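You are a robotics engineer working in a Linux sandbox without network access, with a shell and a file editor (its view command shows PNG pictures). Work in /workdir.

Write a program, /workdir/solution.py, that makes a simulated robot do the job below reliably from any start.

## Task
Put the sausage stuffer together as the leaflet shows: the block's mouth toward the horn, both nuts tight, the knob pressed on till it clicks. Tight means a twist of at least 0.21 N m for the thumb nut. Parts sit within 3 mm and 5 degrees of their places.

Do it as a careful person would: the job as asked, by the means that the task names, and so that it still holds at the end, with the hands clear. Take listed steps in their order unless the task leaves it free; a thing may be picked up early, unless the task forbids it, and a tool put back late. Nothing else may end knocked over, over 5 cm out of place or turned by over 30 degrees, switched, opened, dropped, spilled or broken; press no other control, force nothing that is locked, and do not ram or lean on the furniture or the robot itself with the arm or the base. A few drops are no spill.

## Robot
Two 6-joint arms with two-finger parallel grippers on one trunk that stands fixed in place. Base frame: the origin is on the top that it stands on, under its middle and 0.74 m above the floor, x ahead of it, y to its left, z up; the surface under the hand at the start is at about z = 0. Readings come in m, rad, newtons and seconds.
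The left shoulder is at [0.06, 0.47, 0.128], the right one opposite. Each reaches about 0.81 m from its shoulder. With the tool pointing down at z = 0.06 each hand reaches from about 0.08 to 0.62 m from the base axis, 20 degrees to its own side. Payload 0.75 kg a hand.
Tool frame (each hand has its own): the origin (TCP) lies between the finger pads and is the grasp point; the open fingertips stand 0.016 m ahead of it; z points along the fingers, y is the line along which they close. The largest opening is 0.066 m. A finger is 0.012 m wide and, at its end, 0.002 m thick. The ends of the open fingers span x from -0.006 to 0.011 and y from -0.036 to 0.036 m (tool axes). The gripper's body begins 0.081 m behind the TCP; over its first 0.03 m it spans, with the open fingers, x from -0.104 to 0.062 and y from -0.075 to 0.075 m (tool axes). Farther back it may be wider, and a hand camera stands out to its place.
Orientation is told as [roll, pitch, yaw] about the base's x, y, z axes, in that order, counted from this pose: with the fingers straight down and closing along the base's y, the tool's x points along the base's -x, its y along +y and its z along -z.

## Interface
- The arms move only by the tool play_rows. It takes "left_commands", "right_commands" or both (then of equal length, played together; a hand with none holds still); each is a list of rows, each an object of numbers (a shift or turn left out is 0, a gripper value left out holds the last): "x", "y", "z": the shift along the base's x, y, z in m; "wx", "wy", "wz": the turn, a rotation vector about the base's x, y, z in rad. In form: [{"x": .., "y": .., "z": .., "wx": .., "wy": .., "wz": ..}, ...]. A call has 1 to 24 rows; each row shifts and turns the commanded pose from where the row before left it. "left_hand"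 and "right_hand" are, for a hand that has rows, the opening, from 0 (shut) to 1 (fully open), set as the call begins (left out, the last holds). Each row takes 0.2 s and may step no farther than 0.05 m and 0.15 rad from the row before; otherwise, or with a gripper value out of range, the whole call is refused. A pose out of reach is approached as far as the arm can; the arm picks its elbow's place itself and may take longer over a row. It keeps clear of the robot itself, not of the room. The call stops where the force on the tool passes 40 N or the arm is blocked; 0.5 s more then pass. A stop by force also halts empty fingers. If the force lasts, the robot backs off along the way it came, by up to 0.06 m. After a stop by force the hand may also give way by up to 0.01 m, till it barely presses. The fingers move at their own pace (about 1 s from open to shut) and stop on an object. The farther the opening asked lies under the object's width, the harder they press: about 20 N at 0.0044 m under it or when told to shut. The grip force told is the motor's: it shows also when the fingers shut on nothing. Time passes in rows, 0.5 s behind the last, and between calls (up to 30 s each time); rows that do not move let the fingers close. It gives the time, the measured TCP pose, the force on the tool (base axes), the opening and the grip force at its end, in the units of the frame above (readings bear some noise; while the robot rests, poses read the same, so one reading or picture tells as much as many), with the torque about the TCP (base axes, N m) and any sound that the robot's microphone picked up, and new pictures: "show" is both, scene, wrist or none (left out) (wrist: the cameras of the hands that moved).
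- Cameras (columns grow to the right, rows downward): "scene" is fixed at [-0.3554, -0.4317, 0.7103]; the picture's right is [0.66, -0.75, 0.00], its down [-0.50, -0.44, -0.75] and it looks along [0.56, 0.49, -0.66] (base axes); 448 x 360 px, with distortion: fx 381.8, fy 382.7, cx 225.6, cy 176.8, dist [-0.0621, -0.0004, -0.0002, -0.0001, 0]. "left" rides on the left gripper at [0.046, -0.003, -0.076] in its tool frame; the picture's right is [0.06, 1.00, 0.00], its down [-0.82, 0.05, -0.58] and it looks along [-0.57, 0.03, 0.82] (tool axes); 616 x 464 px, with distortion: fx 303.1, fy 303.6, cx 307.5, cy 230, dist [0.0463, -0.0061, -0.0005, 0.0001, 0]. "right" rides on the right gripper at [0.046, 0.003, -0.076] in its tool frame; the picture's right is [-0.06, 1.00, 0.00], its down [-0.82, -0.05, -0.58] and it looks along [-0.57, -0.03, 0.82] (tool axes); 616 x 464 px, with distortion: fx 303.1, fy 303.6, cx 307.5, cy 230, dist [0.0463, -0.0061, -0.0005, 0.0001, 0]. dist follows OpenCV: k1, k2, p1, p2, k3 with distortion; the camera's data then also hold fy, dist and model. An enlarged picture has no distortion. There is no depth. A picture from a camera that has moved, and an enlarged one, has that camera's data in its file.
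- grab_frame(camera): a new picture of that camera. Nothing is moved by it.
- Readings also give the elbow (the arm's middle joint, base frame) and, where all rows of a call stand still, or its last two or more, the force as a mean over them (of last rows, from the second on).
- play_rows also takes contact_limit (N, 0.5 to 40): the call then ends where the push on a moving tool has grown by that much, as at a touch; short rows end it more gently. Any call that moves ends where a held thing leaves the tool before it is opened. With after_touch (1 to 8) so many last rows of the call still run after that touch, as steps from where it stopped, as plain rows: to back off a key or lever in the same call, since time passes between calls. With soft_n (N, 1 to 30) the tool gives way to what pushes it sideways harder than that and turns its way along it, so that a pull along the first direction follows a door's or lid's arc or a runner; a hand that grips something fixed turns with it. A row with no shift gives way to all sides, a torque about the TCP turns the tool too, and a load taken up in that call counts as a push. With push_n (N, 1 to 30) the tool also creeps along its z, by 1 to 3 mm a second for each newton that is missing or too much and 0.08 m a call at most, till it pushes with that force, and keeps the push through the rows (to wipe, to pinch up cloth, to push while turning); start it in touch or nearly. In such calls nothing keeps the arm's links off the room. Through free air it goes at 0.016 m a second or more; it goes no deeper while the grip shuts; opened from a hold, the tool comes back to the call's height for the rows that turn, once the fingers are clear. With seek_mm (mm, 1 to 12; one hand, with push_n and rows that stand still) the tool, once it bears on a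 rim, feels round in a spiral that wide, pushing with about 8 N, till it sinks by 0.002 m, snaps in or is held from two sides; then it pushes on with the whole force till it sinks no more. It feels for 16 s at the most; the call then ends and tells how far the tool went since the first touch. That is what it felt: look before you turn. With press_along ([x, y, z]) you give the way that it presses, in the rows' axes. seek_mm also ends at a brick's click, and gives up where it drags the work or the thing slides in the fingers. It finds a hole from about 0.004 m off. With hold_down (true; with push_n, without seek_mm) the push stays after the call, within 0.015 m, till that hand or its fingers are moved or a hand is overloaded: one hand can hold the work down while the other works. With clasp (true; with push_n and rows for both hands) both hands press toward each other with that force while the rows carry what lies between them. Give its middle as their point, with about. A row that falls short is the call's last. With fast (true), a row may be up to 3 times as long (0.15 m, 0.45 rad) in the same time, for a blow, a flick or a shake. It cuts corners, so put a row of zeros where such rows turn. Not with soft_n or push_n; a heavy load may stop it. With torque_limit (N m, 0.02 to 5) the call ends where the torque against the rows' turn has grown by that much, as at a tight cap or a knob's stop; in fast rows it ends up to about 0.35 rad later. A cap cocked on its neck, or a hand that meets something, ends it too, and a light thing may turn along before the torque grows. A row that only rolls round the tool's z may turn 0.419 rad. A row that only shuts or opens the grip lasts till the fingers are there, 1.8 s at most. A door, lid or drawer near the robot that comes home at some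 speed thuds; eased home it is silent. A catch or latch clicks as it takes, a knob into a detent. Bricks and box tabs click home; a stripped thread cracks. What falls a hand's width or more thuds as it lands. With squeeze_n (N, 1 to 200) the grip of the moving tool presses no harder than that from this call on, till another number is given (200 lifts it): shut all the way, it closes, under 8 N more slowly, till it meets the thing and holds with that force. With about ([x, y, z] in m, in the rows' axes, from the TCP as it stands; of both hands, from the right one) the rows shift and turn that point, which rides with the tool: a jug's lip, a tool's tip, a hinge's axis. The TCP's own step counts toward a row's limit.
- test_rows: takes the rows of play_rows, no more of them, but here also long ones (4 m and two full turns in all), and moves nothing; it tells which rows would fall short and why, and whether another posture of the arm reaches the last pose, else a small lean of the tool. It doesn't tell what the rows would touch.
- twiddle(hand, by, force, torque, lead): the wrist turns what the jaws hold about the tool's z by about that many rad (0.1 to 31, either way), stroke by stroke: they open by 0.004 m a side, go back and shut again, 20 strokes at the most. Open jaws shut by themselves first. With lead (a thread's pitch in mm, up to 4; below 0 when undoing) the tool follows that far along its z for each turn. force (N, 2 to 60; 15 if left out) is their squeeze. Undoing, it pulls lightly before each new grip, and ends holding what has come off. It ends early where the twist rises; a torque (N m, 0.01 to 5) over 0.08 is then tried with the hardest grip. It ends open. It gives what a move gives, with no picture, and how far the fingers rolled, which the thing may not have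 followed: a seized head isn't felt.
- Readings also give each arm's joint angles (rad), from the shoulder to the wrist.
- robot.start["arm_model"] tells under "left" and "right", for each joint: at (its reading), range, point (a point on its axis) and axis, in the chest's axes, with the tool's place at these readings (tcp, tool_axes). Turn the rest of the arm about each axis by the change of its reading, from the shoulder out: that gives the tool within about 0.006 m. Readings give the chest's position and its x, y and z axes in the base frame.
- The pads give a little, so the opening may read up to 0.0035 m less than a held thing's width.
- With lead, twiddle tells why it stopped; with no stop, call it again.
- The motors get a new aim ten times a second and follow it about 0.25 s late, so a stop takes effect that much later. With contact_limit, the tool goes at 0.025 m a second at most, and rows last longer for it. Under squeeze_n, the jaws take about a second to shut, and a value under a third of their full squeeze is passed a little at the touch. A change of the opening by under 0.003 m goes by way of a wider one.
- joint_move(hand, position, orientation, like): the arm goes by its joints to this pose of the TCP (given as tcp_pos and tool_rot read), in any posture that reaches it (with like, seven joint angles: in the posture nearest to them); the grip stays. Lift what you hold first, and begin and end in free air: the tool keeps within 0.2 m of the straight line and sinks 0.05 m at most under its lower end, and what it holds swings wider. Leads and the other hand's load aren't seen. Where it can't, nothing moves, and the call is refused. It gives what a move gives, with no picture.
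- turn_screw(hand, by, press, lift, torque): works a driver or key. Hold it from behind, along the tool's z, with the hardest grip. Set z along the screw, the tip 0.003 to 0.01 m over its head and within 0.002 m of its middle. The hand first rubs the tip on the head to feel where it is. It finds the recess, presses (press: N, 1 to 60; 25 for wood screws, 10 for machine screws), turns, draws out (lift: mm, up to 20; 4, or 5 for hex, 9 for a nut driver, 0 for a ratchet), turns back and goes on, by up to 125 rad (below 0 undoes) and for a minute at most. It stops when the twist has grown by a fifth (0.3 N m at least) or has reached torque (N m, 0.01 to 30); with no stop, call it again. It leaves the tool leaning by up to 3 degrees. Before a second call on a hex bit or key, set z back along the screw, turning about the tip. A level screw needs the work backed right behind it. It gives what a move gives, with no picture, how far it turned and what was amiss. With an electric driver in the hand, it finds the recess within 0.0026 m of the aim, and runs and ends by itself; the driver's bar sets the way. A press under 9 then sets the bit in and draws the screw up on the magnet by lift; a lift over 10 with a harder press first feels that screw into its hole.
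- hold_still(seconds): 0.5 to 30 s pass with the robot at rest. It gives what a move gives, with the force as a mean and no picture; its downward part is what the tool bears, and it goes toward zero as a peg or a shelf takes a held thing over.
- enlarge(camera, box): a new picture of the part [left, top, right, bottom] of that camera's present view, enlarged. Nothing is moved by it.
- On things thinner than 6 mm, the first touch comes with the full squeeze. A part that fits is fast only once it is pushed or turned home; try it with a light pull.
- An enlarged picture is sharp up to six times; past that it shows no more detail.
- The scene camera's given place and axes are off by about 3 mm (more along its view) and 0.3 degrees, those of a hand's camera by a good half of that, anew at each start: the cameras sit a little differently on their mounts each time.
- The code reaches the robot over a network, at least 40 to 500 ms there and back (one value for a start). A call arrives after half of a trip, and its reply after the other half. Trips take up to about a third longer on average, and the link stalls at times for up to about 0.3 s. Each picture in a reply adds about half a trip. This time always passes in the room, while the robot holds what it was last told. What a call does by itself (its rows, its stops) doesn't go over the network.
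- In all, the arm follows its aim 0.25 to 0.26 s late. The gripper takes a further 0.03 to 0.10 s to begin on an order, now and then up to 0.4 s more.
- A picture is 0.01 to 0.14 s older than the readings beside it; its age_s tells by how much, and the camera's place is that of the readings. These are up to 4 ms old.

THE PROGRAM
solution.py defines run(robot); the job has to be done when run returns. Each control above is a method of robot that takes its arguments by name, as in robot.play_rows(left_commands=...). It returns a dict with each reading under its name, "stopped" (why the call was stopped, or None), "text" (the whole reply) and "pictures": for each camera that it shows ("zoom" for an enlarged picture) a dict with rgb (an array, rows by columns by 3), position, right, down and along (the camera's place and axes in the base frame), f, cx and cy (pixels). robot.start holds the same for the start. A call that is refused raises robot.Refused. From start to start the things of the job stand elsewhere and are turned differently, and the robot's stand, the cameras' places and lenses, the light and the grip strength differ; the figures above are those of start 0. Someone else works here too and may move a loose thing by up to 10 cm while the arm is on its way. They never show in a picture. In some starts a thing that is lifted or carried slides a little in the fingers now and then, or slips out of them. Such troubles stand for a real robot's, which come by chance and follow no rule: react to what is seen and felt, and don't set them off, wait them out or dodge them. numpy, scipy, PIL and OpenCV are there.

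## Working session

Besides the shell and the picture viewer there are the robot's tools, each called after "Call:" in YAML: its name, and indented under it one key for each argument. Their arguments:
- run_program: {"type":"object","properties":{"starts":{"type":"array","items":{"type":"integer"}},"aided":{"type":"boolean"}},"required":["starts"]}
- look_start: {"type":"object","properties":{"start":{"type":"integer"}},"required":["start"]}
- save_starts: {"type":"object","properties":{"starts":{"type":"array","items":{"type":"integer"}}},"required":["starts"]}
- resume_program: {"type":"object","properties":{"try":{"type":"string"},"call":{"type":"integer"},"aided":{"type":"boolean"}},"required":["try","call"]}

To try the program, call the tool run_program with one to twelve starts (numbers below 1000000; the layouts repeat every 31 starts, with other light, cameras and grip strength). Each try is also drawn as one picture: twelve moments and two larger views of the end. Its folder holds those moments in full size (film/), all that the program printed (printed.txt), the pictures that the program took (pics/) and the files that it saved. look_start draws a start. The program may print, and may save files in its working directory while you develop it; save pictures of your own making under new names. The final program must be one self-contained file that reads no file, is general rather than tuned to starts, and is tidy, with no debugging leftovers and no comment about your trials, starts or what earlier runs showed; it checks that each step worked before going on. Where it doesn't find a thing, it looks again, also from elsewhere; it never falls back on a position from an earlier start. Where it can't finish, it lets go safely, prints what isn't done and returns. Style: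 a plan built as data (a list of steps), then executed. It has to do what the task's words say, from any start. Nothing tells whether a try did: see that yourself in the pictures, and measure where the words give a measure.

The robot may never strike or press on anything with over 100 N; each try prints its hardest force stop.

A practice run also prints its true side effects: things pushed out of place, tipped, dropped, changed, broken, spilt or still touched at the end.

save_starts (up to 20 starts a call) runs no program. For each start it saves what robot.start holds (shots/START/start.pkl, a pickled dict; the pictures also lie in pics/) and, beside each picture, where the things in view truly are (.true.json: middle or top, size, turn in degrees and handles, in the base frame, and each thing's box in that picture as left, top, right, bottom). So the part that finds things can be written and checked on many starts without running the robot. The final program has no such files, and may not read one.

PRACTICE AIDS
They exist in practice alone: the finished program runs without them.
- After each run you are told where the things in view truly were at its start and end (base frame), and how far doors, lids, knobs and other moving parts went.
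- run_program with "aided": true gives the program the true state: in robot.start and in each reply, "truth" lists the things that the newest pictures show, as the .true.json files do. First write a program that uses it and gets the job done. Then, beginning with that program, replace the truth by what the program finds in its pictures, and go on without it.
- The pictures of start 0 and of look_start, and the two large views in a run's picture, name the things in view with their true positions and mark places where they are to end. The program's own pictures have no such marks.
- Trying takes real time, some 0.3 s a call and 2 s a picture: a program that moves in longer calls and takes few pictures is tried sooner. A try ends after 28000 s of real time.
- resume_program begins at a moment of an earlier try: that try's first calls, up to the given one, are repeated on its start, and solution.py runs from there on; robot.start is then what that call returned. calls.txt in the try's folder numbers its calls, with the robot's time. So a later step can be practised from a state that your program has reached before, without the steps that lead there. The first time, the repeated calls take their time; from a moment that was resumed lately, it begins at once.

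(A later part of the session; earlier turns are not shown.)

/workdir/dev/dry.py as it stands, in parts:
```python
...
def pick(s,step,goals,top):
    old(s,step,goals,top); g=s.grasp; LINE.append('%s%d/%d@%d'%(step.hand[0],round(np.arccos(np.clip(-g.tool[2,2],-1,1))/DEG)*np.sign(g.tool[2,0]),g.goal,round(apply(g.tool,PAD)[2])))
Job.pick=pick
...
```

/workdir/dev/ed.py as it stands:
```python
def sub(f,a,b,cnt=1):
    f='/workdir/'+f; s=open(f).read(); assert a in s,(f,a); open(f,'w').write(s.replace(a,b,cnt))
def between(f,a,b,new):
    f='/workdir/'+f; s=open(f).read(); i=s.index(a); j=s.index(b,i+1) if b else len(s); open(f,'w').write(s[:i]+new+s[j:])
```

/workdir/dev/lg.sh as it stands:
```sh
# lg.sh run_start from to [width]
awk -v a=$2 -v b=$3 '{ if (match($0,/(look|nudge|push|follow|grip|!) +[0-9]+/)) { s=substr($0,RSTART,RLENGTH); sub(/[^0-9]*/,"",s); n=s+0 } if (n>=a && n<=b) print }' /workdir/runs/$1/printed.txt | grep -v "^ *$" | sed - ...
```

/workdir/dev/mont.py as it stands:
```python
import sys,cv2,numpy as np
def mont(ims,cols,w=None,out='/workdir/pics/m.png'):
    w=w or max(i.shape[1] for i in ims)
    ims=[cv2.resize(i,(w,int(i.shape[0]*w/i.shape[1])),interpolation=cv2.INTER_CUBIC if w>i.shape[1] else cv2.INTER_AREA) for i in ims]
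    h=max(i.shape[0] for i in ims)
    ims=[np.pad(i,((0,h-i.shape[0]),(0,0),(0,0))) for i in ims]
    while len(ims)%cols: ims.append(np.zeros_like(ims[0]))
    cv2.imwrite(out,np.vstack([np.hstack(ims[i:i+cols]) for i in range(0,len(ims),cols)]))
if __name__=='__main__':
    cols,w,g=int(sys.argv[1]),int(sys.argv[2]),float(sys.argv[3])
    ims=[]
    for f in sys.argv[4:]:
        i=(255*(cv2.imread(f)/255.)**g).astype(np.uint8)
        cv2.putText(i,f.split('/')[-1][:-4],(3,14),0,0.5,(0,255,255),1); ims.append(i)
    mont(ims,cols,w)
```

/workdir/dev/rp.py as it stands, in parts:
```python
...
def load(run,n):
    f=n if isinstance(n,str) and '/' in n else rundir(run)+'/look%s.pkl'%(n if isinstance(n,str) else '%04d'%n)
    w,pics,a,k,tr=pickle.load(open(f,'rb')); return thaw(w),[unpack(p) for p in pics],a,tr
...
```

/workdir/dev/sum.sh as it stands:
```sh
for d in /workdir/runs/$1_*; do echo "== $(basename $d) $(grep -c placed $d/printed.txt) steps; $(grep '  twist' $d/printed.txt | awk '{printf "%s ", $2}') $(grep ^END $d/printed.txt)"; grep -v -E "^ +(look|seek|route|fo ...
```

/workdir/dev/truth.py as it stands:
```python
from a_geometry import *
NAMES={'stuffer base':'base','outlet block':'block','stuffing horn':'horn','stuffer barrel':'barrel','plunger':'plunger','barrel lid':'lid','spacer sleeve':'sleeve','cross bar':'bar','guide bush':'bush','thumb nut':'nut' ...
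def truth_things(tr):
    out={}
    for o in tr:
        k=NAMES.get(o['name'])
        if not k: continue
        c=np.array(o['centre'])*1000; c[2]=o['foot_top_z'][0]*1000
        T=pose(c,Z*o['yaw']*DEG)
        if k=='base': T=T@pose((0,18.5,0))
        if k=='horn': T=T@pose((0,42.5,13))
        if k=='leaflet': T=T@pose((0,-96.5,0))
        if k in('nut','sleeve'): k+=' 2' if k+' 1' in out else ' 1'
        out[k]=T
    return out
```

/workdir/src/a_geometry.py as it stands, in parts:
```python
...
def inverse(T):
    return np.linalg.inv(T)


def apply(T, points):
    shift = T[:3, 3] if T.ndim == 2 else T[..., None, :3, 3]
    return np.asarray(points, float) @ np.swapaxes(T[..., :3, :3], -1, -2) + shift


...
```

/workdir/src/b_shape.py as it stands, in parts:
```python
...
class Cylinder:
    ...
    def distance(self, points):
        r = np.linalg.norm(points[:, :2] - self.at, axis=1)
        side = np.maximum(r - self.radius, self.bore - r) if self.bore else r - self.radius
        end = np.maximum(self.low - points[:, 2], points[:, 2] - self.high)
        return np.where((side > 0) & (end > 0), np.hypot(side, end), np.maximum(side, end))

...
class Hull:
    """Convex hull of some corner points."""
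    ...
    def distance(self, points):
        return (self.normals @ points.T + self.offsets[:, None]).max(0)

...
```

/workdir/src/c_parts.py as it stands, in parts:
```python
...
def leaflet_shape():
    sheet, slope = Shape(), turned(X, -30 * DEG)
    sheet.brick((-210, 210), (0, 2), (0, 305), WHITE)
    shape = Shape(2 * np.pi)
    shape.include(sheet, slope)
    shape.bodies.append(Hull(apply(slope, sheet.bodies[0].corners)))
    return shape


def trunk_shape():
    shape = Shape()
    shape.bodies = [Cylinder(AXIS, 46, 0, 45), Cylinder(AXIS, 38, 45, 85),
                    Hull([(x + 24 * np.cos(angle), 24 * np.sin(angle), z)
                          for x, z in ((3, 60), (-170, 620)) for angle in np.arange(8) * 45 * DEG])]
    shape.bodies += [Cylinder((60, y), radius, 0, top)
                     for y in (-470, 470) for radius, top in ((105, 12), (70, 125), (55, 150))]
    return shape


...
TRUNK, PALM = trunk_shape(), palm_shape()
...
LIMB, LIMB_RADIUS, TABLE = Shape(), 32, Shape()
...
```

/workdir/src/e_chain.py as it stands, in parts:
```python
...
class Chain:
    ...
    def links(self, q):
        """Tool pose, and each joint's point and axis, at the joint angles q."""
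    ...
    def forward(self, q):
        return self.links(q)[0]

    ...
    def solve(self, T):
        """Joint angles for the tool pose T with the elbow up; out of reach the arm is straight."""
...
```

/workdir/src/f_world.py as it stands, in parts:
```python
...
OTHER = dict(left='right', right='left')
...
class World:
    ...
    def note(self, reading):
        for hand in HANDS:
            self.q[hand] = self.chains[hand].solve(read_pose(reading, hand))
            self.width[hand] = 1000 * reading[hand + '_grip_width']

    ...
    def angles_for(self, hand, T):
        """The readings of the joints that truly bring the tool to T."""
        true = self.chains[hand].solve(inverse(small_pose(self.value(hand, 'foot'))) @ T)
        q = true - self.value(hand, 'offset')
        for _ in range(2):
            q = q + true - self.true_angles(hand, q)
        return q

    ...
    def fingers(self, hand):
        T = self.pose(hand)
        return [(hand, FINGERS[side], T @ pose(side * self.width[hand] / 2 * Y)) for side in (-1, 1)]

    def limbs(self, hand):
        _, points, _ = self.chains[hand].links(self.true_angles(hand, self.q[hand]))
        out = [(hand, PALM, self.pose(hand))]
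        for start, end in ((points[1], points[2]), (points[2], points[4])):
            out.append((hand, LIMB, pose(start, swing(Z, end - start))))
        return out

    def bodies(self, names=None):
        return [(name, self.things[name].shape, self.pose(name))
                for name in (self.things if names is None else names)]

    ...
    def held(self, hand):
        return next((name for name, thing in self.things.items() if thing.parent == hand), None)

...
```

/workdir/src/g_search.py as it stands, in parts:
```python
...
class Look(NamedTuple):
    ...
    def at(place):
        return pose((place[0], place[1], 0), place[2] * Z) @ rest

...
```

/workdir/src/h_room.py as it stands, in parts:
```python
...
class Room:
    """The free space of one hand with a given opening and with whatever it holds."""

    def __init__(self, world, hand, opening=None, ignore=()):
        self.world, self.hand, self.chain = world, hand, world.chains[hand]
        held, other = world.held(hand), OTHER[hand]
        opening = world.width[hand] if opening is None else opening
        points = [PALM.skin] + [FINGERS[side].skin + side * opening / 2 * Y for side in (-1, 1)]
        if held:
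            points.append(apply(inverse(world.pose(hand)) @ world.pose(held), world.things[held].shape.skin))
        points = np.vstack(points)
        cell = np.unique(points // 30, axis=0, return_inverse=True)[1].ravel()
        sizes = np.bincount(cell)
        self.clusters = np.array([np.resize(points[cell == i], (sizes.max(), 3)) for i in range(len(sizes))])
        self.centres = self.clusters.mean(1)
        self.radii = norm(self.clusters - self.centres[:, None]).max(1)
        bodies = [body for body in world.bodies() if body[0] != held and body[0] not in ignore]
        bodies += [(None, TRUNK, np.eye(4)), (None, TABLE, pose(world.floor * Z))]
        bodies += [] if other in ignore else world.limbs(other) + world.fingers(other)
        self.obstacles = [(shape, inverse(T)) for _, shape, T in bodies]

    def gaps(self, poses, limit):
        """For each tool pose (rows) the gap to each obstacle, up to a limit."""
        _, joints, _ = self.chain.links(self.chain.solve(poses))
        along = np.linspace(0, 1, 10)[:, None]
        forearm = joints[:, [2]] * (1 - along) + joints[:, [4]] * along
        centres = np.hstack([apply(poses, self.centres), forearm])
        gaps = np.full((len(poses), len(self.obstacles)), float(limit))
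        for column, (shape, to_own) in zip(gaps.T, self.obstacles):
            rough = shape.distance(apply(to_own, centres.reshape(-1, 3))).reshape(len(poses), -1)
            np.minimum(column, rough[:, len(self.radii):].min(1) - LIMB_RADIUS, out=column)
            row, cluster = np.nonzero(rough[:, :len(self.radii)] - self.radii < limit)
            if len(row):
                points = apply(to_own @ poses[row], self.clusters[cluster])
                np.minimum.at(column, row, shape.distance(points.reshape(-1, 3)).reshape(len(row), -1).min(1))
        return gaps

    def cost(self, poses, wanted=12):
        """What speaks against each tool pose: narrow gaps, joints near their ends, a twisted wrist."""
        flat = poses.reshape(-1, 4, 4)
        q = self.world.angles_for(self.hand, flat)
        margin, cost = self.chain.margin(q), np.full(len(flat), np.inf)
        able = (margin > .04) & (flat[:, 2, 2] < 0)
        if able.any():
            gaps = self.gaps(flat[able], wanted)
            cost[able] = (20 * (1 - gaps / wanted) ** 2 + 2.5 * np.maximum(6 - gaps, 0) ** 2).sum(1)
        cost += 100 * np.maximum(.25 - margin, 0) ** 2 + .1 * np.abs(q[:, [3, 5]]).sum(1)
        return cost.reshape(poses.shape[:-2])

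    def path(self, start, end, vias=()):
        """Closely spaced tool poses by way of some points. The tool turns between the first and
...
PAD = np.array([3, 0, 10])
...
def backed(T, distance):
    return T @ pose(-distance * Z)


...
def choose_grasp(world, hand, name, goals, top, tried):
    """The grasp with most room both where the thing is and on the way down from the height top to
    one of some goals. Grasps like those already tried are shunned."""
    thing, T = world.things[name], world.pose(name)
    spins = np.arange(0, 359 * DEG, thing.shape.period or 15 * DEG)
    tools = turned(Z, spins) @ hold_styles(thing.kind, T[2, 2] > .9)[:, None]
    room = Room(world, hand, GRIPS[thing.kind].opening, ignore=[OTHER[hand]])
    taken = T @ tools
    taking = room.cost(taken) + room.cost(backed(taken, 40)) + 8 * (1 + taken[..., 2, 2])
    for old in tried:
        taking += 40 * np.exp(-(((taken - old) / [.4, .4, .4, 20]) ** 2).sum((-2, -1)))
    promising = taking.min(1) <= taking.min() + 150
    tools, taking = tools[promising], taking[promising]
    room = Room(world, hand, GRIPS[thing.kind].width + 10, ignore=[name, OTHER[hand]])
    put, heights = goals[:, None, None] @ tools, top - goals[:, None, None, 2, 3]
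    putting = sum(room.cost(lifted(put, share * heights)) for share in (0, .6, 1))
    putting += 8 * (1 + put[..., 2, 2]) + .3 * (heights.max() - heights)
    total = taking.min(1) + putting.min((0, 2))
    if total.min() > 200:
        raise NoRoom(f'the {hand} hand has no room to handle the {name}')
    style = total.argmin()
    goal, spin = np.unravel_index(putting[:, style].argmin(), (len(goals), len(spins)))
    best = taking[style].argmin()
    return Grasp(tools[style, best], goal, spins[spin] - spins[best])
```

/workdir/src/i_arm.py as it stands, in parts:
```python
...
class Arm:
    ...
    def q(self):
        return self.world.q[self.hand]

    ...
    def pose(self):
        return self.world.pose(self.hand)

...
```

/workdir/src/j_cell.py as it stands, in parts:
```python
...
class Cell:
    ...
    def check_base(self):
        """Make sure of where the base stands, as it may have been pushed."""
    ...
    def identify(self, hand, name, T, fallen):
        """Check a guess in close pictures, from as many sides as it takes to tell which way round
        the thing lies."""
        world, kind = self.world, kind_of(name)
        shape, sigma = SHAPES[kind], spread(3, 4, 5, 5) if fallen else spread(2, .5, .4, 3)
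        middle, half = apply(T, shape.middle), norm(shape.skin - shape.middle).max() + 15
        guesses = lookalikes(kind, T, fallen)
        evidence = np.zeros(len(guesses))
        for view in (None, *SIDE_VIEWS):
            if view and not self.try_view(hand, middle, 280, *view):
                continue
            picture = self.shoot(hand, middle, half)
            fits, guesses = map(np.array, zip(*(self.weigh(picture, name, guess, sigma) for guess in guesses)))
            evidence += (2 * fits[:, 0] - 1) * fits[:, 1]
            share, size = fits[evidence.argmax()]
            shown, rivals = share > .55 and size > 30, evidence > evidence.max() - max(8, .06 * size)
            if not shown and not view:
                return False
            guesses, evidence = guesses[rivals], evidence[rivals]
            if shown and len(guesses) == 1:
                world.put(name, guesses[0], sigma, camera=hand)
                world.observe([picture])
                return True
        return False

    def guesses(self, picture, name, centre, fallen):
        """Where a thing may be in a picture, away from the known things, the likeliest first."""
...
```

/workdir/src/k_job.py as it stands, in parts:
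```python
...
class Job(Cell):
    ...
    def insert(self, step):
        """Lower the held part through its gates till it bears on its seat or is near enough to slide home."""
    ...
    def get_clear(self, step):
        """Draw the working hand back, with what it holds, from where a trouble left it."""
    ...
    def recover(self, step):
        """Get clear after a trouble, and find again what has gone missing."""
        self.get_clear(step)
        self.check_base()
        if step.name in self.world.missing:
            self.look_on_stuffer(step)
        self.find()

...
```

Call:
run_program:
  starts: [3,4,16]
  aided: true

```text
start 3: the program ran to its end; ended at 235 s after 103 calls; force stops 0; side effects: none; picture: runs/021_start3/film.png
truly, at the start (base frame, m): stuffer base middle [0.199, 0.034, 0.1], turned -102.0 degrees; outlet block middle [0.075, 0.215, 0.031], turned 0.0 degrees; stuffing horn middle [0.061, -0.196, 0.027], turned -11.0 degrees; stuffer barrel middle [0.202, 0.325, 0.06], turned -90.0 degrees; plunger middle [0.202, 0.215, 0.098], turned -90.0 degrees; barrel lid middle [0.08, 0.325, 0.023], turned -90.0 degrees; spacer sleeve middle [0.248, -0.162, 0.04], turned -101.0 degrees; spacer sleeve middle [0.236, -0.226, 0.04], turned -101.0 degrees; cross bar middle [0.115, -0.213, 0.024], turned -101.0 degrees; guide bush middle [0.223, -0.295, 0.021], turned -101.0 degrees; thumb nut middle [0.189, -0.151, 0.019], turned 79.0 degrees; thumb nut middle [0.177, -0.215, 0.019], turned 79.0 degrees; palm knob middle [0.161, -0.283, 0.031], turned 79.0 degrees; sausage stuffer leaflet middle [0.423, -0.036, 0.133], turned -88.0 degrees; blue dish cloth middle [0.331, -0.522, 0.019], its own corners [[0.221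, -0.568, 0.006], [0.315, -0.485, 0.001], [0.454, -0.451, 0.001], [0.329, -0.576, 0.001]], 34% lying open; fittings board middle [0.15, -0.22, 0.014], turned -101.0 degrees
truly, at the end (base frame, m): stuffer base middle [0.199, 0.034, 0.1], turned -102.0 degrees; outlet block middle [0.296, 0.015, 0.023], turned -51.0 degrees; stuffing horn middle [0.061, -0.196, 0.027], turned -11.0 degrees; stuffer barrel middle [0.202, 0.325, 0.06], turned -90.0 degrees; plunger middle [0.202, 0.215, 0.098], turned -90.0 degrees; barrel lid middle [0.08, 0.325, 0.023], turned -90.0 degrees; spacer sleeve middle [0.248, -0.162, 0.04], turned -101.0 degrees; spacer sleeve middle [0.236, -0.226, 0.04], turned -101.0 degrees; cross bar middle [0.115, -0.213, 0.024], turned -101.0 degrees; guide bush middle [0.223, -0.295, 0.021], turned -101.0 degrees; thumb nut middle [0.189, -0.151, 0.019], turned 79.0 degrees; thumb nut middle [0.177, -0.215, 0.019], turned 79.0 degrees; palm knob middle [0.161, -0.283, 0.031], turned 79.0 degrees; fittings board middle [0.15, -0.22, 0.014], turned -101.0 degrees; barrel board middle [0.14, 0.27, 0.005], turned -90.0 degrees; sausage stuffer leaflet middle [0.424, -0.036, 0.133], turned -89.0 degrees

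start 4: the program ran to its end; ended at 499 s after 238 calls; force stops 0; side effects: none; picture: runs/021_start4/film.png
truly, at the start (base frame, m): stuffer base middle [0.171, 0.001, 0.1], turned -88.0 degrees; outlet block middle [0.075, 0.215, 0.031], turned 0.0 degrees; stuffing horn middle [0.071, -0.233, 0.027], turned 2.0 degrees; stuffer barrel middle [0.202, 0.325, 0.06], turned -90.0 degrees; plunger middle [0.202, 0.215, 0.098], turned -90.0 degrees; barrel lid middle [0.08, 0.325, 0.023], turned -90.0 degrees; spacer sleeve middle [0.245, -0.157, 0.04], turned -88.0 degrees; spacer sleeve middle [0.248, -0.222, 0.04], turned -88.0 degrees; cross bar middle [0.127, -0.237, 0.024], turned -88.0 degrees; guide bush middle [0.251, -0.292, 0.021], turned -88.0 degrees; thumb nut middle [0.185, -0.159, 0.019], turned 92.0 degrees; thumb nut middle [0.188, -0.224, 0.019], turned 92.0 degrees; palm knob middle [0.188, -0.294, 0.031], turned 92.0 degrees; sausage stuffer leaflet middle [0.42, -0.006, 0.133], turned -85.0 degrees; blue dish cloth middle [0.331, -0.522, 0.019], its own corners [[0.221, -0.568, 0.006], [0.315, -0.485, 0.001], [0.454, -0.451, 0.001], [0.329, -0.577, 0.001]], 34% lying open; fittings board middle [0.163, -0.235, 0.014], turned -88.0 degrees
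truly, at the end (base frame, m): stuffer base middle [0.171, 0.001, 0.1], turned -88.0 degrees; outlet block middle [0.19, 0.002, 0.037], turned -89.0 degrees; stuffing horn middle [0.123, -0.001, 0.035], turned -88.0 degrees; stuffer barrel middle [0.217, 0.328, 0.06], turned -88.0 degrees; plunger middle [0.202, 0.215, 0.098], turned -90.0 degrees; barrel lid middle [0.08, 0.325, 0.023], turned -90.0 degrees; spacer sleeve middle [0.245, -0.157, 0.04], turned -88.0 degrees; spacer sleeve middle [0.248, -0.222, 0.04], turned -88.0 degrees; cross bar middle [0.127, -0.237, 0.024], turned -88.0 degrees; guide bush middle [0.251, -0.292, 0.021], turned -88.0 degrees; thumb nut middle [0.185, -0.16, 0.019], turned 92.0 degrees; thumb nut middle [0.188, -0.224, 0.019], turned 92.0 degrees; palm knob middle [0.188, -0.295, 0.031], turned 92.0 degrees; fittings board middle [0.163, -0.236, 0.014], turned -88.0 degrees; barrel board middle [0.14, 0.27, 0.005], turned -90.0 degrees; sausage stuffer leaflet middle [0.42, -0.006, 0.133], turned -85.0 degrees

start 16: the program ran to its end; ended at 135 s after 75 calls; force stops 0; side effects: none; picture: runs/021_start16/film.png
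truly, at the start (base frame, m): stuffer base middle [0.18, 0.046, 0.1], turned -95.0 degrees; outlet block middle [0.075, 0.215, 0.031], turned 0.0 degrees; stuffing horn middle [0.052, -0.23, 0.027], turned -2.0 degrees; stuffer barrel middle [0.202, 0.325, 0.06], turned -90.0 degrees; plunger middle [0.202, 0.215, 0.098], turned -90.0 degrees; barrel lid middle [0.08, 0.325, 0.023], turned -90.0 degrees; spacer sleeve middle [0.231, -0.169, 0.04], turned -92.0 degrees; spacer sleeve middle [0.229, -0.234, 0.04], turned -92.0 degrees; cross bar middle [0.107, -0.239, 0.024], turned -92.0 degrees; guide bush middle [0.226, -0.304, 0.021], turned -92.0 degrees; thumb nut middle [0.171, -0.166, 0.019], turned 88.0 degrees; thumb nut middle [0.169, -0.231, 0.019], turned 88.0 degrees; palm knob middle [0.163, -0.301, 0.031], turned 88.0 degrees; sausage stuffer leaflet middle [0.415, 0.051, 0.133], turned -86.0 degrees; blue dish cloth middle [0.331, -0.522, 0.019], its own corners [[0.221, -0.568, 0.006], [0.315, -0.485, 0.001], [0.454, -0.451, 0.001], [0.329, -0.576, 0.001]], 34% lying open; fittings board middle [0.143, -0.24, 0.014], turned -92.0 degrees
truly, at the end (base frame, m): stuffer base middle [0.18, 0.046, 0.1], turned -95.0 degrees; outlet block middle [0.117, 0.135, 0.027], turned -42.0 degrees; stuffing horn middle [0.052, -0.23, 0.027], turned -2.0 degrees; stuffer barrel middle [0.202, 0.325, 0.06], turned -90.0 degrees; plunger middle [0.202, 0.215, 0.098], turned -90.0 degrees; barrel lid middle [0.08, 0.325, 0.023], turned -90.0 degrees; spacer sleeve middle [0.231, -0.169, 0.04], turned -92.0 degrees; spacer sleeve middle [0.229, -0.234, 0.04], turned -92.0 degrees; cross bar middle [0.107, -0.239, 0.024], turned -92.0 degrees; guide bush middle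 [0.226, -0.304, 0.021], turned -92.0 degrees; thumb nut middle [0.171, -0.166, 0.019], turned 88.0 degrees; thumb nut middle [0.169, -0.231, 0.019], turned 88.0 degrees; palm knob middle [0.163, -0.301, 0.031], turned 88.0 degrees; barrel board middle [0.14, 0.27, 0.005], turned -90.0 degrees; fittings board middle [0.143, -0.24, 0.014], turned -92.0 degrees; sausage stuffer leaflet middle [0.415, 0.051, 0.133], turned -86.0 degrees
```

```bash
cd /workdir; bash dev/sum.sh 021 120 200 | grep -v -E "slipped out|identify False" | head -100
```

```text
== 021_start16 0 steps;  END t 134.8 cpu 48
DROP block 54 5/17 [117.2 145.3 69.6]
      ! 59 play_rows ["left hand out of reach, approached as far as the arm can: row 1 (row 1: the arm would meet the ro
fit block: the left hand was stopped on its way
      ! 62 play_rows ["left hand out of reach, approached as far as the arm can: row 1 (row 1: the arm would meet the ro
fit block: the left hand was stopped on its way
      ! 65 play_rows ["left hand out of reach, approached as far as the arm can: row 1 (row 1: the arm would meet the ro
fit block: the left hand was stopped on its way
      ! 68 play_rows ["left hand out of reach, approached as far as the arm can: row 1 (row 1: the arm would meet the ro
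fit block: the left hand was stopped on its way
      ! 71 play_rows ["left hand out of reach, approached as far as the arm can: row 1 (row 1: the arm would meet the ro
fit block: the left hand was stopped on its way
      ! 74 play_rows ["left hand out of reach, approached as far as the arm can: row 1 (row 1: the arm would meet the ro
GAVE UP block
FAILED 75 Trouble('gave up')
== 021_start3 0 steps;  END t 235.2 cpu 96
DROP block 54 13/18 [202.2 57.1 118.8]
    identify True block [-0.8 -0.6 -0.0 309.2 28.9 25.5]
fit block: the left hand has no room to handle the block
fit block: the right hand has no room to handle the block
fit block: the left hand has no room to handle the block
fit block: the right hand has no room to handle the block
fit block: the left hand has no room to handle the block
GAVE UP block
FAILED 103 Trouble('gave up')
== 021_start4 2 steps;  END t 498.3 cpu 200
DROP block 55 1/23 [75.8 213.0 66.8]
    identify True block [-0.0 0.0 1.0 75.4 214.1 10.1]
      ! 98 play_rows ["left hand out of reach, approached as far as the arm can: row 2 (row 2: the arm would meet the ro
      ! 99 play_rows ["left hand out of reach, approached as far as the arm can: row 1 (row 1: the arm would meet the ro
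      ! 100 play_rows ["left hand out of reach, approached as far as the arm can: row 1 (row 1: the arm would meet the r
      ! 101 play_rows ["left hand out of reach, approached as far as the arm can: row 1 (row 1: the arm would meet the r
      ! 102 play_rows ["left hand out of reach, approached as far as the arm can: row 1 (row 1: the arm would meet the r
      ! 104 play_rows ["left hand out of reach, approached as far as the arm can: row 2 (row 2: the arm would meet the r
      ! 105 play_rows ["left hand out of reach, approached as far as the arm can: row 1 (row 1: the arm would meet the r
DROP horn 125 2/14 [79.4 -155.8 63.5]
    identify True horn [0.0 0.1 1.0 79.3 -143.2 15.5]
DROP barrel 192 3/24 [203.5 325.2 136.2]
      ! 193 play_rows ['heard: thud'] None
    identify True barrel [1.0 0.1 0.1 307.6 164.0 39.0]
fit barrel: the left hand has no free way
fit barrel: the right hand has no room to handle the barrel
fit barrel: the left hand has no free way
fit barrel: the right hand has no room to handle the barrel
fit barrel: the left hand has no free way
GAVE UP barrel
FAILED 238 Trouble('gave up')
```

```bash
cd /workdir; bash dev/lg.sh 021_start16 53 60 230; bash dev/lg.sh 021_start4 88 110 200 | grep -v "^look"; bash dev/lg.sh 021_start4 194 215 150| grep -v "^follow"; python3 - <<'E'
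import sys; sys.path.insert(0,'dev')
from rp import *
for run,s,ns in (('021_start16',16,(58,59)),('021_start4',4,(97,98,99))):
  L=pickle.load(open(f'runs/{run}/log.pkl','rb')); w=World(pickle.load(open(f'shots/{s}/start.pkl','rb')))
  for n,name,k,r in L:
    if n in ns and 'time' in r:
        w.note(r); pts=apply(w.pose('left'),PALM.skin); _,J,_=w.chains['left'].links(w.q['left']); fa=np.linspace(J[2],J[4],10)
        print(n,r['left_tcp_pos'],r['left_joint angles'],r['right_tcp_pos'],'trunk',TRUNK.distance(pts).min(),pts[TRUNK.distance(pts).argmin()],TRUNK.distance(fa).min()-32,'other',min(sh.distance(apply(inverse(T),pts)).min() for _,sh,T in w.limbs('right')+w.fingers('right')))
E
```

```text
look 53 s base 80/64 sleeve 1 88/44[-0.4 -1.0 0.1 -0.1 -0.0 0.0] sleeve 2 89/43[-0.4 -1.0 0.1 -0.1 -0.0 0.0] nut 2 70/34[-0.5 -1.0 -0.0 -0.0 0.0 -0.0]
route left 34 gap 5.2 to [183.1 44.6 85.4]
DROP block 54 5/17 [117.2 145.3 69.6]
grip 55 66 66.10000000000001 0.1
fit block: the block has slipped out of the fingers
grip 58 58 57.4 0.1
! 59 play_rows ["left hand out of reach, approached as far as the arm can: row 1 (row 1: the arm would meet the robot's body; short by 0.003 m and 0.0 rad)"] None
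fit block: the left hand was stopped on its way
nudge 91 z 80.5 err [-0.2 -1.3 2.3] F [1.1 -1.7 3.1] w 45.1
nudge 92 z 76.4 err [-0.3 0.8 -1.8] F [0.5 2.1 1.8] w 45.1
nudge 93 z 77.9 err [0.1 0.3 -0.3] F [0.2 -1.0 -7.7] w 45.1
push  94 z 69.7 err [-0.0 0.5 0.6] F [-0.1 -1.8 3.4] w 45.1
lowered, left 0.6
push  95 z 60.7 err [-0.0 0.4 0.0] F [-0.2 -2.1 3.5] w 45.1
push  96 z 59.3 err [-0.1 0.2 0.6] F [-0.4 4.7 2.4] w 45.1
lowered, left 0.6
nudge 97 z 58.0 err [-0.3 -0.1 0.4] F [-0.7 0.1 3.4] w 45.1
! 98 play_rows ["left hand out of reach, approached as far as the arm can: row 2 (row 2: the arm would meet the robot's body; short by 0.005 m and 0.0 rad)"] None
push  98 z 54.1 err [-0.8 -0.0 5.1] F [-0.6 -2.1 4.2] w 45.1
! 99 play_rows ["left hand out of reach, approached as far as the arm can: row 1 (row 1: the arm would meet the robot's body; short by 0.006 m and 0.0 rad)"] None
push  99 z 54.0 err [-0.8 -0.1 5.4] F [-0.3 -0.5 4.9] w 45.1
! 100 play_rows ["left hand out of reach, approached as far as the arm can: row 1 (row 1: the arm would meet the robot's body; short by 0.008 m and 0.017 rad)"] None
push  100 z 53.9 err [-0.8 -0.2 8.4] F [0.8 0.0 4.5] w 45.1
lowered, left 5.2
! 101 play_rows ["left hand out of reach, approached as far as the arm can: row 1 (row 1: the arm would meet the robot's body; short by 0.005 m and 0.017 rad)"] None
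push  101 z 53.8 err [-0.8 0.3 5.1] F [-0.1 -0.1 5.0] w 45.1
! 102 play_rows ["left hand out of reach, approached as far as the arm can: row 1 (row 1: the arm would meet the robot's body; short by 0.007 m and 0.017 rad)"] None
push  102 z 53.8 err [-0.7 0.2 8.3] F [-1.1 -0.7 4.3] w 45.1
lowered, left 5.1
push  103 z 48.9 err [-1.4 -1.6 0.2] F [-1.1 -10.4 1.5] w 45.1
lowered, left 0.3
! 104 play_rows ["left hand out of reach, approached as far as the arm can: row 2 (row 2: the arm would meet the robot's body; short by 0.007 m and 0.017 rad)"] None
push  104 z 48.8 err [-1.4 -1.1 3.6] F [-1.1 -0.5 3.0] w 45.1
! 105 play_rows ["left hand out of reach, approached as far as the arm can: row 1 (row 1: the arm would meet the robot's body; short by 0.006 m and 0.017 rad)"] None
push  105 z 48.7 err [-1.4 -1.1 6.6] F [-2.2 0.5 2.5] w 45.1
lowered, left 3.6
grip 107 58 58.2 0.1
follow 108 err [3.8 4.4 -7.8 1.3 0.3 0.1] w 58.2
seek block 0.93 [0.4 1.8 0.3 0.4 0.5 0.6]
grip 196 15 14.9 0.1
look 197 s base 88/352 block 92/60 horn 75/68
seek barrel 0.16 [0.0 0.0 0.0 0.0 0.0 0.0]
look 200 lrs base -,93/411,91/332 plunger 41/65,76/45,- block -,-,85/26 horn -,-,97/41 barrel -,19/460,9/316
seek barrel 0.16 [0.0 0.0 0.0 0.0 0.0 0.0]
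look 203 lrs base -,94/406,89/322 plunger 41/65,75/49,- block -,31/0,71/20 horn -,-,91/37 barrel -,19/455,9/320
route left 26 gap 10.7 to [271.0 301.6 258.3]
look 205 l 
look 206 l 
identify True barrel [1.0 0.1 0.1 307.6 164.0 39.0]
look 207 s base 59/95 block 83/16 horn 56/18 barrel 33/35
route right 2 gap 22.0 to [65.2 -107.4 270.3]
look 209 r base 80/220 lid 49/91 block 88/45 horn 49/15 barrel 26/48
fit barrel: the left hand has no free way
grip 211 65.5 65.5 0.0
look 212 s base 88/352 block 96/60 horn 75/68
look 213 s base 59/95 block 84/16 horn 57/18 barrel 34/35
route left 44 gap 22.0 to [248.1 156.3 269.6]
58 [0.1108, 0.1283, 0.1045] [1.609, 0.29, 0.0, 1.698, -0.323, 1.576, -0.595] [0.0593, -0.055, 0.2748] trunk 3.293562884241304 [-14.4 19.2 180.2] 62.85743528164454 other 26.832113570031687
59 [0.1089, 0.1249, 0.1137] [1.611, 0.29, 0.0, 1.665, -0.321, 1.611, -0.6] [0.0593, -0.0551, 0.2749] trunk 3.13543681024408 [-15.7 15.2 189.4] 62.65630024958867 other 25.790934030120006
97 [0.1671, -0.0041, 0.0554] [1.522, 0.517, 0.0, 1.477, -0.471, 1.166, -1.36] [0.0659, -0.1233, 0.2565] trunk 10.75603176236286 [16.1 -0.4 133.8] 68.10858660880268 other 46.16929784696868
98 [0.1666, -0.004, 0.0515] [1.52, 0.52, 0.0, 1.482, -0.471, 1.154, -1.358] [0.0659, -0.1233, 0.2564] trunk 9.261067275766784 [15.7 -0.1 130.1] 66.70604176036767 other 46.125158375073575
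99 [0.1666, -0.0041, 0.0514] [1.52, 0.52, 0.0, 1.484, -0.473, 1.152, -1.356] [0.0659, -0.1233, 0.2564] trunk 9.196875096951231 [15.7 0.0 130.0] 66.60015892462951 other 46.25278708571997
```

```bash
cd /workdir; rm -f pics/m.png; ls runs/021_start3/ov00[6-7]*l.jpg; python3 dev/mont.py 3 560 0.8 runs/021_start4/ov0205l.jpg runs/021_start4/ov0206l.jpg $(ls runs/021_start3/ov00[6-7]*l.jpg | tail -1); ls pics/m.png
```

```text
runs/021_start3/ov0062l.jpg
runs/021_start3/ov0065l.jpg
runs/021_start3/ov0068l.jpg
runs/021_start3/ov0071l.jpg
runs/021_start3/ov0072l.jpg
pics/m.png
```

View /workdir/pics/m.png

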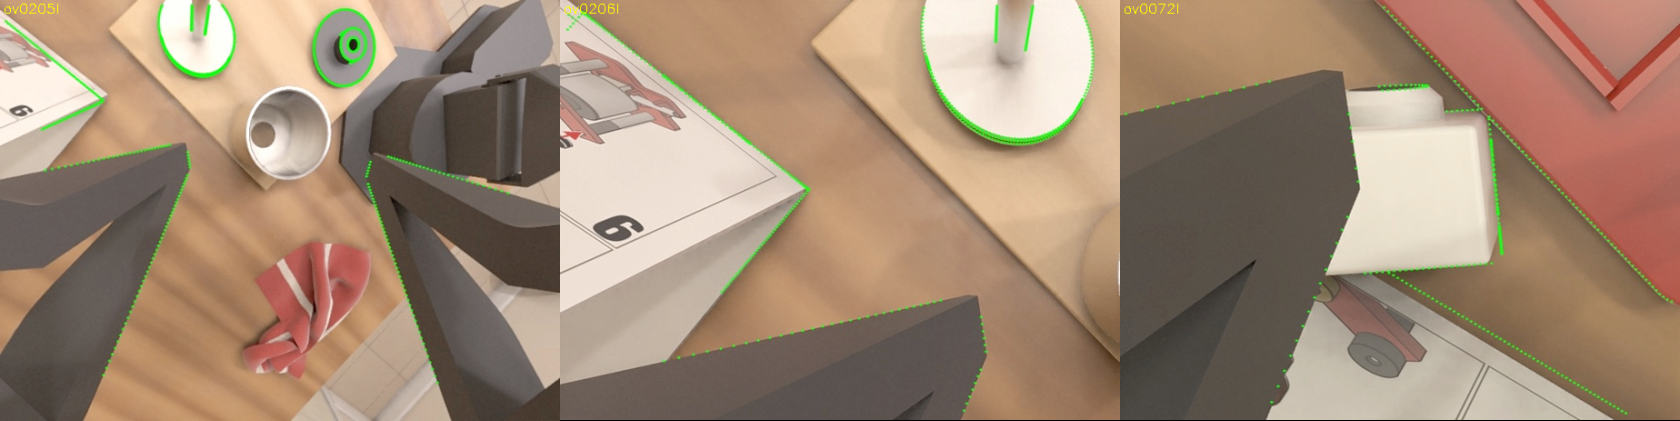

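```bash
cd /workdir; python3 - <<'E'
import sys; sys.path.insert(0,'dev')
from ed import *
sub('src/c_parts.py',"shape.bodies.append(Hull(apply(slope, sheet.bodies[0].corners)))","shape.bodies.append(Hull([*apply(slope, sheet.bodies[0].corners), (-210, 300, 0), (210, 300, 0)]))")
sub('src/c_parts.py',"((105, 12), (70, 125), (55, 150))","((112, 15), (64, 125), (50, 150))")
f='src/h_room.py'
between(f,"        bodies += [(None, TRUNK, np.eye(4)), (None, TABLE","    def cost(",'''        bodies += [(None, TRUNK, np.eye(4)), (None, TABLE, pose(world.floor * Z))]
        bodies += [] if other in ignore else world.limbs(other) + world.fingers(other)
        self.obstacles = [(shape, inverse(T), self.GUARD * (name == other)) for name, shape, T in bodies]

    def distances(self, poses, obstacles, limit):
        _, joints, _ = self.chain.links(self.chain.solve(poses))
        along = np.linspace(0, 1, 10)[:, None]
        forearm = joints[:, [2]] * (1 - along) + joints[:, [4]] * along
        centres = np.hstack([apply(poses, self.centres), forearm])
        gaps = np.full((len(poses), len(obstacles)), float(limit))
        for column, (shape, to_own, margin) in zip(gaps.T, obstacles):
            rough = shape.distance(apply(to_own, centres.reshape(-1, 3))).reshape(len(poses), -1) - margin
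            np.minimum(column, rough[:, len(self.radii):].min(1) - LIMB_RADIUS, out=column)
            row, cluster = np.nonzero(rough[:, :len(self.radii)] - self.radii < limit)
            if len(row):
                fine = shape.distance(apply(to_own @ poses[row], self.clusters[cluster]).reshape(-1, 3)) - margin
                np.minimum.at(column, row, fine.reshape(len(row), -1).min(1))
        return gaps

    def gaps(self, poses, limit):
        """For each tool pose (rows) the gap to each obstacle, up to a limit. The robot guards a
        margin around its own body, going by its readings and not by the true pose."""
        read = self.chain.forward(self.world.angles_for(self.hand, poses))
        return np.hstack([self.distances(poses, self.obstacles, limit),
                          self.distances(read, [(TRUNK, np.eye(4), self.GUARD)], limit)])

''')
sub(f,'''whatever it holds."""

    def __init__''','''whatever it holds."""
    GUARD = 8

    def __init__''')
f='src/j_cell.py'
sub(f,"        evidence = np.zeros(len(guesses))\n","        evidence, sightings = np.zeros(len(guesses)), 0\n")
sub(f,"""            guesses, evidence = guesses[rivals], evidence[rivals]
            if shown and len(guesses) == 1:""","""            guesses, evidence, sightings = guesses[rivals], evidence[rivals], sightings + shown
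            if shown and len(guesses) == 1 and sightings > fallen:""")
sub(f,"""which way round
        the thing lies.""","""which way round
        the thing lies, and from two at least if it has fallen.""")
f='src/k_job.py'
sub(f,"""        self.get_clear(step)
        self.check_base()""","""        with contextlib.suppress(Trouble):
            self.get_clear(step)
        self.check_base()""")
E
(python3 dev/dry.py 0 1 2 3 4 5 6 7 8 9  2>&1 | tail -20 > /tmp/a.txt &) ; timeout 570 python3 dev/dry.py 10 11 12 13 14 15 16 17 18 19 2>&1 | tail -20; sleep 5; cat /tmp/a.txt
```

```text
START 10 [208.6   9.7   0. ] -72 14
    blo l-30/0@25 hor r0/0@-1 bar l0/0@87 plu l-10/0@120 lid l0/0@21 sle r0/0@50 sle r20/0@50 bar r-10/0@9 bus r-10/0@20 nut r0/0@13 nut r-15/0@13 kno r-10/0@28 
START 11 [221.4   9.3   0. ] -83 14
    blo l-30/0@25 hor r0/0@-1 bar l0/0@87 plu l-10/0@120 lid l-5/0@21 sle r0/0@50 sle r20/0@50 bar r-10/0@9 bus r-10/0@20 nut r0/0@13 nut r-15/0@13 kno r-10/0@28 
START 12 [177.4  33.3   0. ] -70 14
    blo l-25/0@25 hor r0/0@-1 bar l0/0@87 plu l0/0@120 lid l0/0@21 sle r0/0@50 sle r30/1@50 bar r-10/0@9 bus r-15/0@20 nut r0/0@13 nut r-20/0@13 kno r-15/0@28 
START 13 [213.3  -2.9   0. ] -99 14
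    blo l-25/0@25 hor r0/0@-1 bar l0/0@87 plu l-10/0@120 lid l5/0@21 sle r0/0@50 sle r-20/2@50 bar r-5/0@9 bus r-5/0@20 nut r0/0@13 nut r-15/0@13 kno r-10/0@28 
START 14 [204.3  11.4   0. ] -98 14
    blo l-30/0@25 hor r0/0@-1 bar l0/0@87 plu l-10/0@120 lid l0/0@21 sle r0/0@50 sle r-25/2@50 bar r-5/0@9 bus r-10/0@20 nut r0/0@13 nut r-20/0@13 kno r-10/0@28 
START 15 [194.    7.1   0. ] -126 14
    blo l40/0@25 hor r0/0@-1 bar l0/0@87 plu l-10/0@120 lid l0/0@21 sle r0/0@50 sle r20/0@50 bar r-5/0@9 bus r-10/0@20 nut r0/0@13 nut r-15/0@13 kno r-10/0@28 
START 16 [198.4  44.4   0. ] -95 14
    blo l-25/0@25 hor r0/0@-1 bar l0/0@87 plu l0/0@120 lid l0/0@21 sle r0/0@50 sle r50/1@50 bar r-15/0@9 bus r-15/0@20 nut r0/0@13 nut r-25/0@13 kno r-20/0@28 
START 17 [202.5  30.7   0. ] -91 14
    blo l-30/0@25 hor r0/0@-1 bar l0/0@87 plu l-5/0@120 lid l0/0@21 sle r0/0@50 sle r25/1@50 bar r-10/0@9 bus r-15/0@20 nut r0/0@13 nut r-20/0@13 kno r-15/0@28 
START 18 [210.6  21.7   0. ] -72 14
    blo l-30/0@25 hor r0/0@-1 bar l0/0@87 plu l-5/0@120 lid l0/0@21 sle r0/0@50 sle r30/1@50 bar r-10/0@9 bus r-15/0@20 nut r0/0@13 nut r-20/0@13 kno r-15/0@28 
START 19 [224.7  32.6   0. ] -107 14
    blo l40/0@25 hor r0/0@-1 bar l0/0@87 plu l-5/0@120 lid l0/0@21 sle r0/0@50 sle r50/1@50 bar T:right hand has no free w FAIL:right hand has no free w bus T:right hand has no free w FAIL:right hand has no free w nut T:right hand has no free w FAIL:right hand has no free w nut T:right hand has no free w FAIL:right hand has no free w kno T:right hand has no free w FAIL:right hand has no free w 
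```

```bash
cd /workdir; sleep 20; cat /tmp/a.txt; cat > /tmp/dbg.py <<'E'
import sys; sys.path[:0]=['/workdir/src','/workdir/dev']
from k_job import *
old_r=Room.route
def route(s,end,*a):
    try: return old_r(s,end,*a)
    except NoRoom:
        w=s.world; st=w.pose(s.hand); print('NOROOM',s.hand,w.held(s.hand),st[:3,3],end[:3,3],w.q[s.hand],w.angles_for(s.hand,end),list(w.things)); print(s.gaps(np.array([st,end]),20)); sys.exit()
Room.route=route
sys.argv=['x','19']; exec(open('/workdir/dev/dry.py').read())
E
python3 /tmp/dbg.py
```

```text
START 0 [213.   30.5   0. ] -104 14
    blo l40/0@25 hor r0/0@-1 bar l0/0@87 plu l-5/0@120 lid l0/0@21 sle r0/0@50 sle r50/1@50 bar r-10/0@9 bus r-15/0@20 nut r0/0@13 nut r20/0@13 kno r-15/0@28 
START 1 [202.4  22.3   0. ] -70 14
    blo l-30/0@25 hor r0/0@-1 bar l0/0@87 plu l-5/0@120 lid l0/0@21 sle r0/0@50 sle r-30/1@50 bar r-10/0@9 bus r-15/0@20 nut r0/0@13 nut r15/0@13 kno r-15/0@28 
START 2 [157.4  -0.4   0. ] -85 14
    blo l-30/0@25 hor r0/0@-1 bar l0/0@87 plu l-5/0@120 lid l0/0@21 sle r0/0@50 sle r15/0@50 bar r0/0@9 bus r-5/0@20 nut r0/0@13 nut r-10/0@13 kno r-5/0@28 
START 3 [217.1  30.2   0. ] -102 14
    blo l35/0@25 hor r0/0@-1 bar l0/0@87 plu l-5/0@120 lid l0/0@21 sle r0/0@50 sle r50/1@50 bar T:right hand has no free w FAIL:right hand has no free w bus T:right hand has no free w FAIL:right hand has no free w nut T:right hand has no free w FAIL:right hand has no free w nut T:right hand has no free w FAIL:right hand has no free w kno T:right hand has no free w FAIL:right hand has no free w 
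START 4 [189.5   1.6   0. ] -88 14
    blo l-30/0@25 hor r0/0@-1 bar l0/0@87 plu l-10/0@120 lid l0/0@21 sle r0/0@50 sle r20/0@50 bar r-5/0@9 bus r-5/0@20 nut r0/0@13 nut r-15/0@13 kno r-10/0@28 
START 5 [183.5  32.4   0. ] -92 14
    blo l-30/0@25 hor r0/0@-1 bar l0/0@87 plu l0/0@120 lid l0/0@21 sle r0/0@50 sle r-40/1@50 bar r-10/0@9 bus r-15/0@20 nut r0/0@13 nut r-20/0@13 kno r-15/0@28 
START 6 [214.3  45.9   0. ] -81 14
    blo l-30/0@25 hor r0/0@-1 bar l0/0@87 plu l0/0@120 lid l0/0@21 sle r-5/0@50 sle r45/1@50 bar r15/0@9 bus r-20/0@20 nut r0/0@13 nut r-25/0@13 kno r-20/0@28 
START 7 [170.5  43.    0. ] -93 14
    blo l-30/0@25 hor r0/0@-1 bar l0/0@87 plu l0/0@120 lid l0/0@21 sle r0/0@50 sle r50/1@50 bar r-15/0@9 bus r-15/0@20 nut r0/0@13 nut r-25/0@13 kno r-15/0@28 
START 8 [180.4  14.7   0. ] -97 14
    blo l-30/0@25 hor r0/0@-1 bar l0/0@87 plu l-5/0@120 lid l0/0@21 sle r0/0@50 sle r-20/2@50 bar r-5/0@9 bus r-10/0@20 nut r0/0@13 nut r-15/0@13 kno r-10/0@28 
START 9 [191.2  18.1   0. ] -112 14
    blo l40/0@25 hor r0/0@-1 bar l0/0@87 plu l-5/0@120 lid l0/0@21 sle r0/0@50 sle r35/1@50 bar r-10/0@9 bus r-10/0@20 nut r0/0@13 nut r-20/0@13 kno r-10/0@28 
START 19 [224.7  32.6   0. ] -107 14
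NOROOM right None [207.9  85.6 196.4] [ 210.  -258.6  300. ] [ 1.6  0.6  1.  -0.9  1.4 -1.7] [ 1.  -0.3  1.6  0.   1.8  1. ] ['base', 'block', 'horn', 'barrel', 'plunger', 'lid', 'sleeve 1', 'sleeve 2', 'bar', 'bush', 'nut 1', 'nut 2', 'knob', 'leaflet']
[[20.  20.  20.  20.  15.9 20.  20.  20.  20.  20.  20.  20.  20.  20.  20.  20.  -0.8 20.  20.  -2.3 -0.3 20. ]
 [20.  20.  20.  20.  20.  20.  20.  20.  20.  20.  20.  20.  20.  20.  20.  20.  20.  20.  20.  20.  20.  20. ]]
```

```bash
cd /workdir; python3 - <<'E'
import sys; sys.path.insert(0,'dev')
from ed import *
f='src/h_room.py'
sub(f,"opening=None, ignore=()):","opening=None, ignore=None):")
sub(f,"if body[0] != held and body[0] not in ignore]","if body[0] not in (held, ignore)]")
sub(f,"bodies += [] if other in ignore else world.limbs(other)","bodies += world.limbs(other)")
sub(f,"GRIPS[thing.kind].opening, ignore=[OTHER[hand]])","GRIPS[thing.kind].opening)")
sub(f,"ignore=[name, OTHER[hand]])","ignore=name)")
sub(f,"for share in (0, .6, 1))\n","for share in (0, .6, 1)) + room.cost(backed(put, 35))\n")
sub('src/k_job.py',"""        with contextlib.suppress(Trouble):
            self.get_clear(step)
""","""        with contextlib.suppress(Trouble):
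            self.get_clear(step)
        self.watching = None
""")
sub('dev/dry.py',"LINE.append('%s%d/%d@%d'%(","LINE.append('%s%d/%d=%d'%(")
sub('dev/dry.py',"round(apply(g.tool,PAD)[2])))","COST[0]))")
sub('dev/dry.py',"W=[0];","""import h_room,k_job,inspect as _i
COST=h_room.COST=[0]; exec(_i.getsource(choose_grasp).replace('    style = total','    COST[0]=total.min(); style = total'),vars(h_room)); k_job.choose_grasp=h_room.choose_grasp
W=[0];""")
E
(python3 dev/dry.py 0 1 2 3 5 7 9 2>&1 | tail -20 > /tmp/a.txt &) ; timeout 570 python3 dev/dry.py 6 12 13 15 16 17 19 2>&1 | tail -20; sleep 25; cat /tmp/a.txt
```

```text
START 6 [214.3  45.9   0. ] -81 14
    blo l-30/0=10 hor r0/0=3 bar l0/0=0 plu l0/0=0 lid l0/0=6 sle r-5/0=1 sle r-35/2=11 bar r-15/0=6 bus r-20/0=34 nut r0/0=4 nut r-25/0=9 kno r-20/0=1 
START 12 [177.4  33.3   0. ] -70 14
    blo l-25/0=13 hor r0/0=3 bar l0/0=0 plu l0/0=0 lid l0/0=6 sle r-5/0=1 sle r25/1=9 bar r-10/0=5 bus r-15/0=34 nut r0/0=4 nut r-20/0=8 kno r-15/0=1 
START 13 [213.3  -2.9   0. ] -99 14
    blo l-25/0=13 hor r0/0=3 bar l0/0=0 plu l-10/0=0 lid l-5/0=9 sle r5/0=1 sle r-20/2=8 bar r-5/0=4 bus r-5/0=33 nut r0/0=4 nut r-15/0=6 kno r-10/0=1 
START 15 [194.    7.1   0. ] -126 14
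    blo l40/0=6 hor r0/0=3 bar l0/0=0 plu l-10/0=0 lid l0/0=8 sle r5/0=1 sle r20/0=3 bar r-5/0=4 bus r-10/0=33 nut r0/0=4 nut r-15/0=6 kno r-10/0=1 
START 16 [198.4  44.4   0. ] -95 14
    blo l-25/0=13 hor r0/0=3 bar l0/0=0 plu l0/0=0 lid l0/0=6 sle r-5/0=1 sle r50/1=11 bar r-15/0=6 bus r-15/0=34 nut r0/0=4 nut r-25/0=9 kno r-20/0=1 
START 17 [202.5  30.7   0. ] -91 14
    blo l-30/0=10 hor r0/0=3 bar l0/0=0 plu l-5/0=0 lid l0/0=6 sle r-5/0=1 sle r25/1=10 bar r-10/0=5 bus r-15/0=33 nut r0/0=4 nut r-20/0=8 kno r-15/0=1 
START 19 [224.7  32.6   0. ] -107 14
    blo l40/0=5 hor r0/0=3 bar l0/0=0 plu l-5/0=0 lid l0/0=6 sle r-5/0=1 sle r-30/3=12 bar r-15/0=6 bus r-15/0=33 nut r0/0=4 nut r-25/0=9 kno r-15/0=1 
START 0 [213.   30.5   0. ] -104 14
    blo l40/0=6 hor r0/0=3 bar l0/0=0 plu l-5/0=0 lid l0/0=6 sle r-5/0=1 sle r50/1=12 bar r-10/0=5 bus r-15/0=33 nut r0/0=4 nut r-25/0=9 kno r-15/0=1 
START 1 [202.4  22.3   0. ] -70 14
    blo l-30/0=10 hor r0/0=3 bar l0/0=0 plu l-5/0=0 lid l0/0=6 sle r-5/0=1 sle r-25/1=8 bar r-10/0=5 bus r-15/0=34 nut r0/0=4 nut r-20/0=8 kno r-15/0=1 
START 2 [157.4  -0.4   0. ] -85 14
    blo l-30/0=10 hor r0/0=3 bar l0/0=0 plu l-5/0=0 lid l0/0=7 sle r5/0=1 sle r20/0=4 bar r0/0=4 bus r-5/0=33 nut r0/0=4 nut r-15/0=6 kno r-5/0=1 
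START 3 [217.1  30.2   0. ] -102 14
    blo l35/0=7 hor r0/0=3 bar l0/0=0 plu l-5/0=0 lid l0/0=6 sle r-5/0=1 sle r-30/3=12 bar r-15/0=5 bus r-15/0=33 nut r0/0=4 nut r-25/0=9 kno r-15/0=1 
START 5 [183.5  32.4   0. ] -92 14
    blo l-30/0=10 hor r0/0=3 bar l0/0=0 plu l0/0=0 lid l0/0=6 sle r-5/0=1 sle r-40/1=10 bar r-10/0=5 bus r-15/0=33 nut r0/0=4 nut r-20/0=8 kno r-15/0=1 
START 7 [170.5  43.    0. ] -93 14
    blo l-30/0=10 hor r0/0=3 bar l0/0=0 plu l0/0=0 lid l0/0=6 sle r-5/0=1 sle r-50/1=12 bar r-15/0=6 bus r-15/0=33 nut r0/0=4 nut r-25/0=9 kno r-15/0=1 
START 9 [191.2  18.1   0. ] -112 14
    blo l40/0=6 hor r0/0=3 bar l0/0=0 plu l-5/0=0 lid l0/0=6 sle r-5/0=1 sle r35/1=9 bar r-10/0=5 bus r-10/0=33 nut r0/0=4 nut r-20/0=8 kno r-10/0=1 
```

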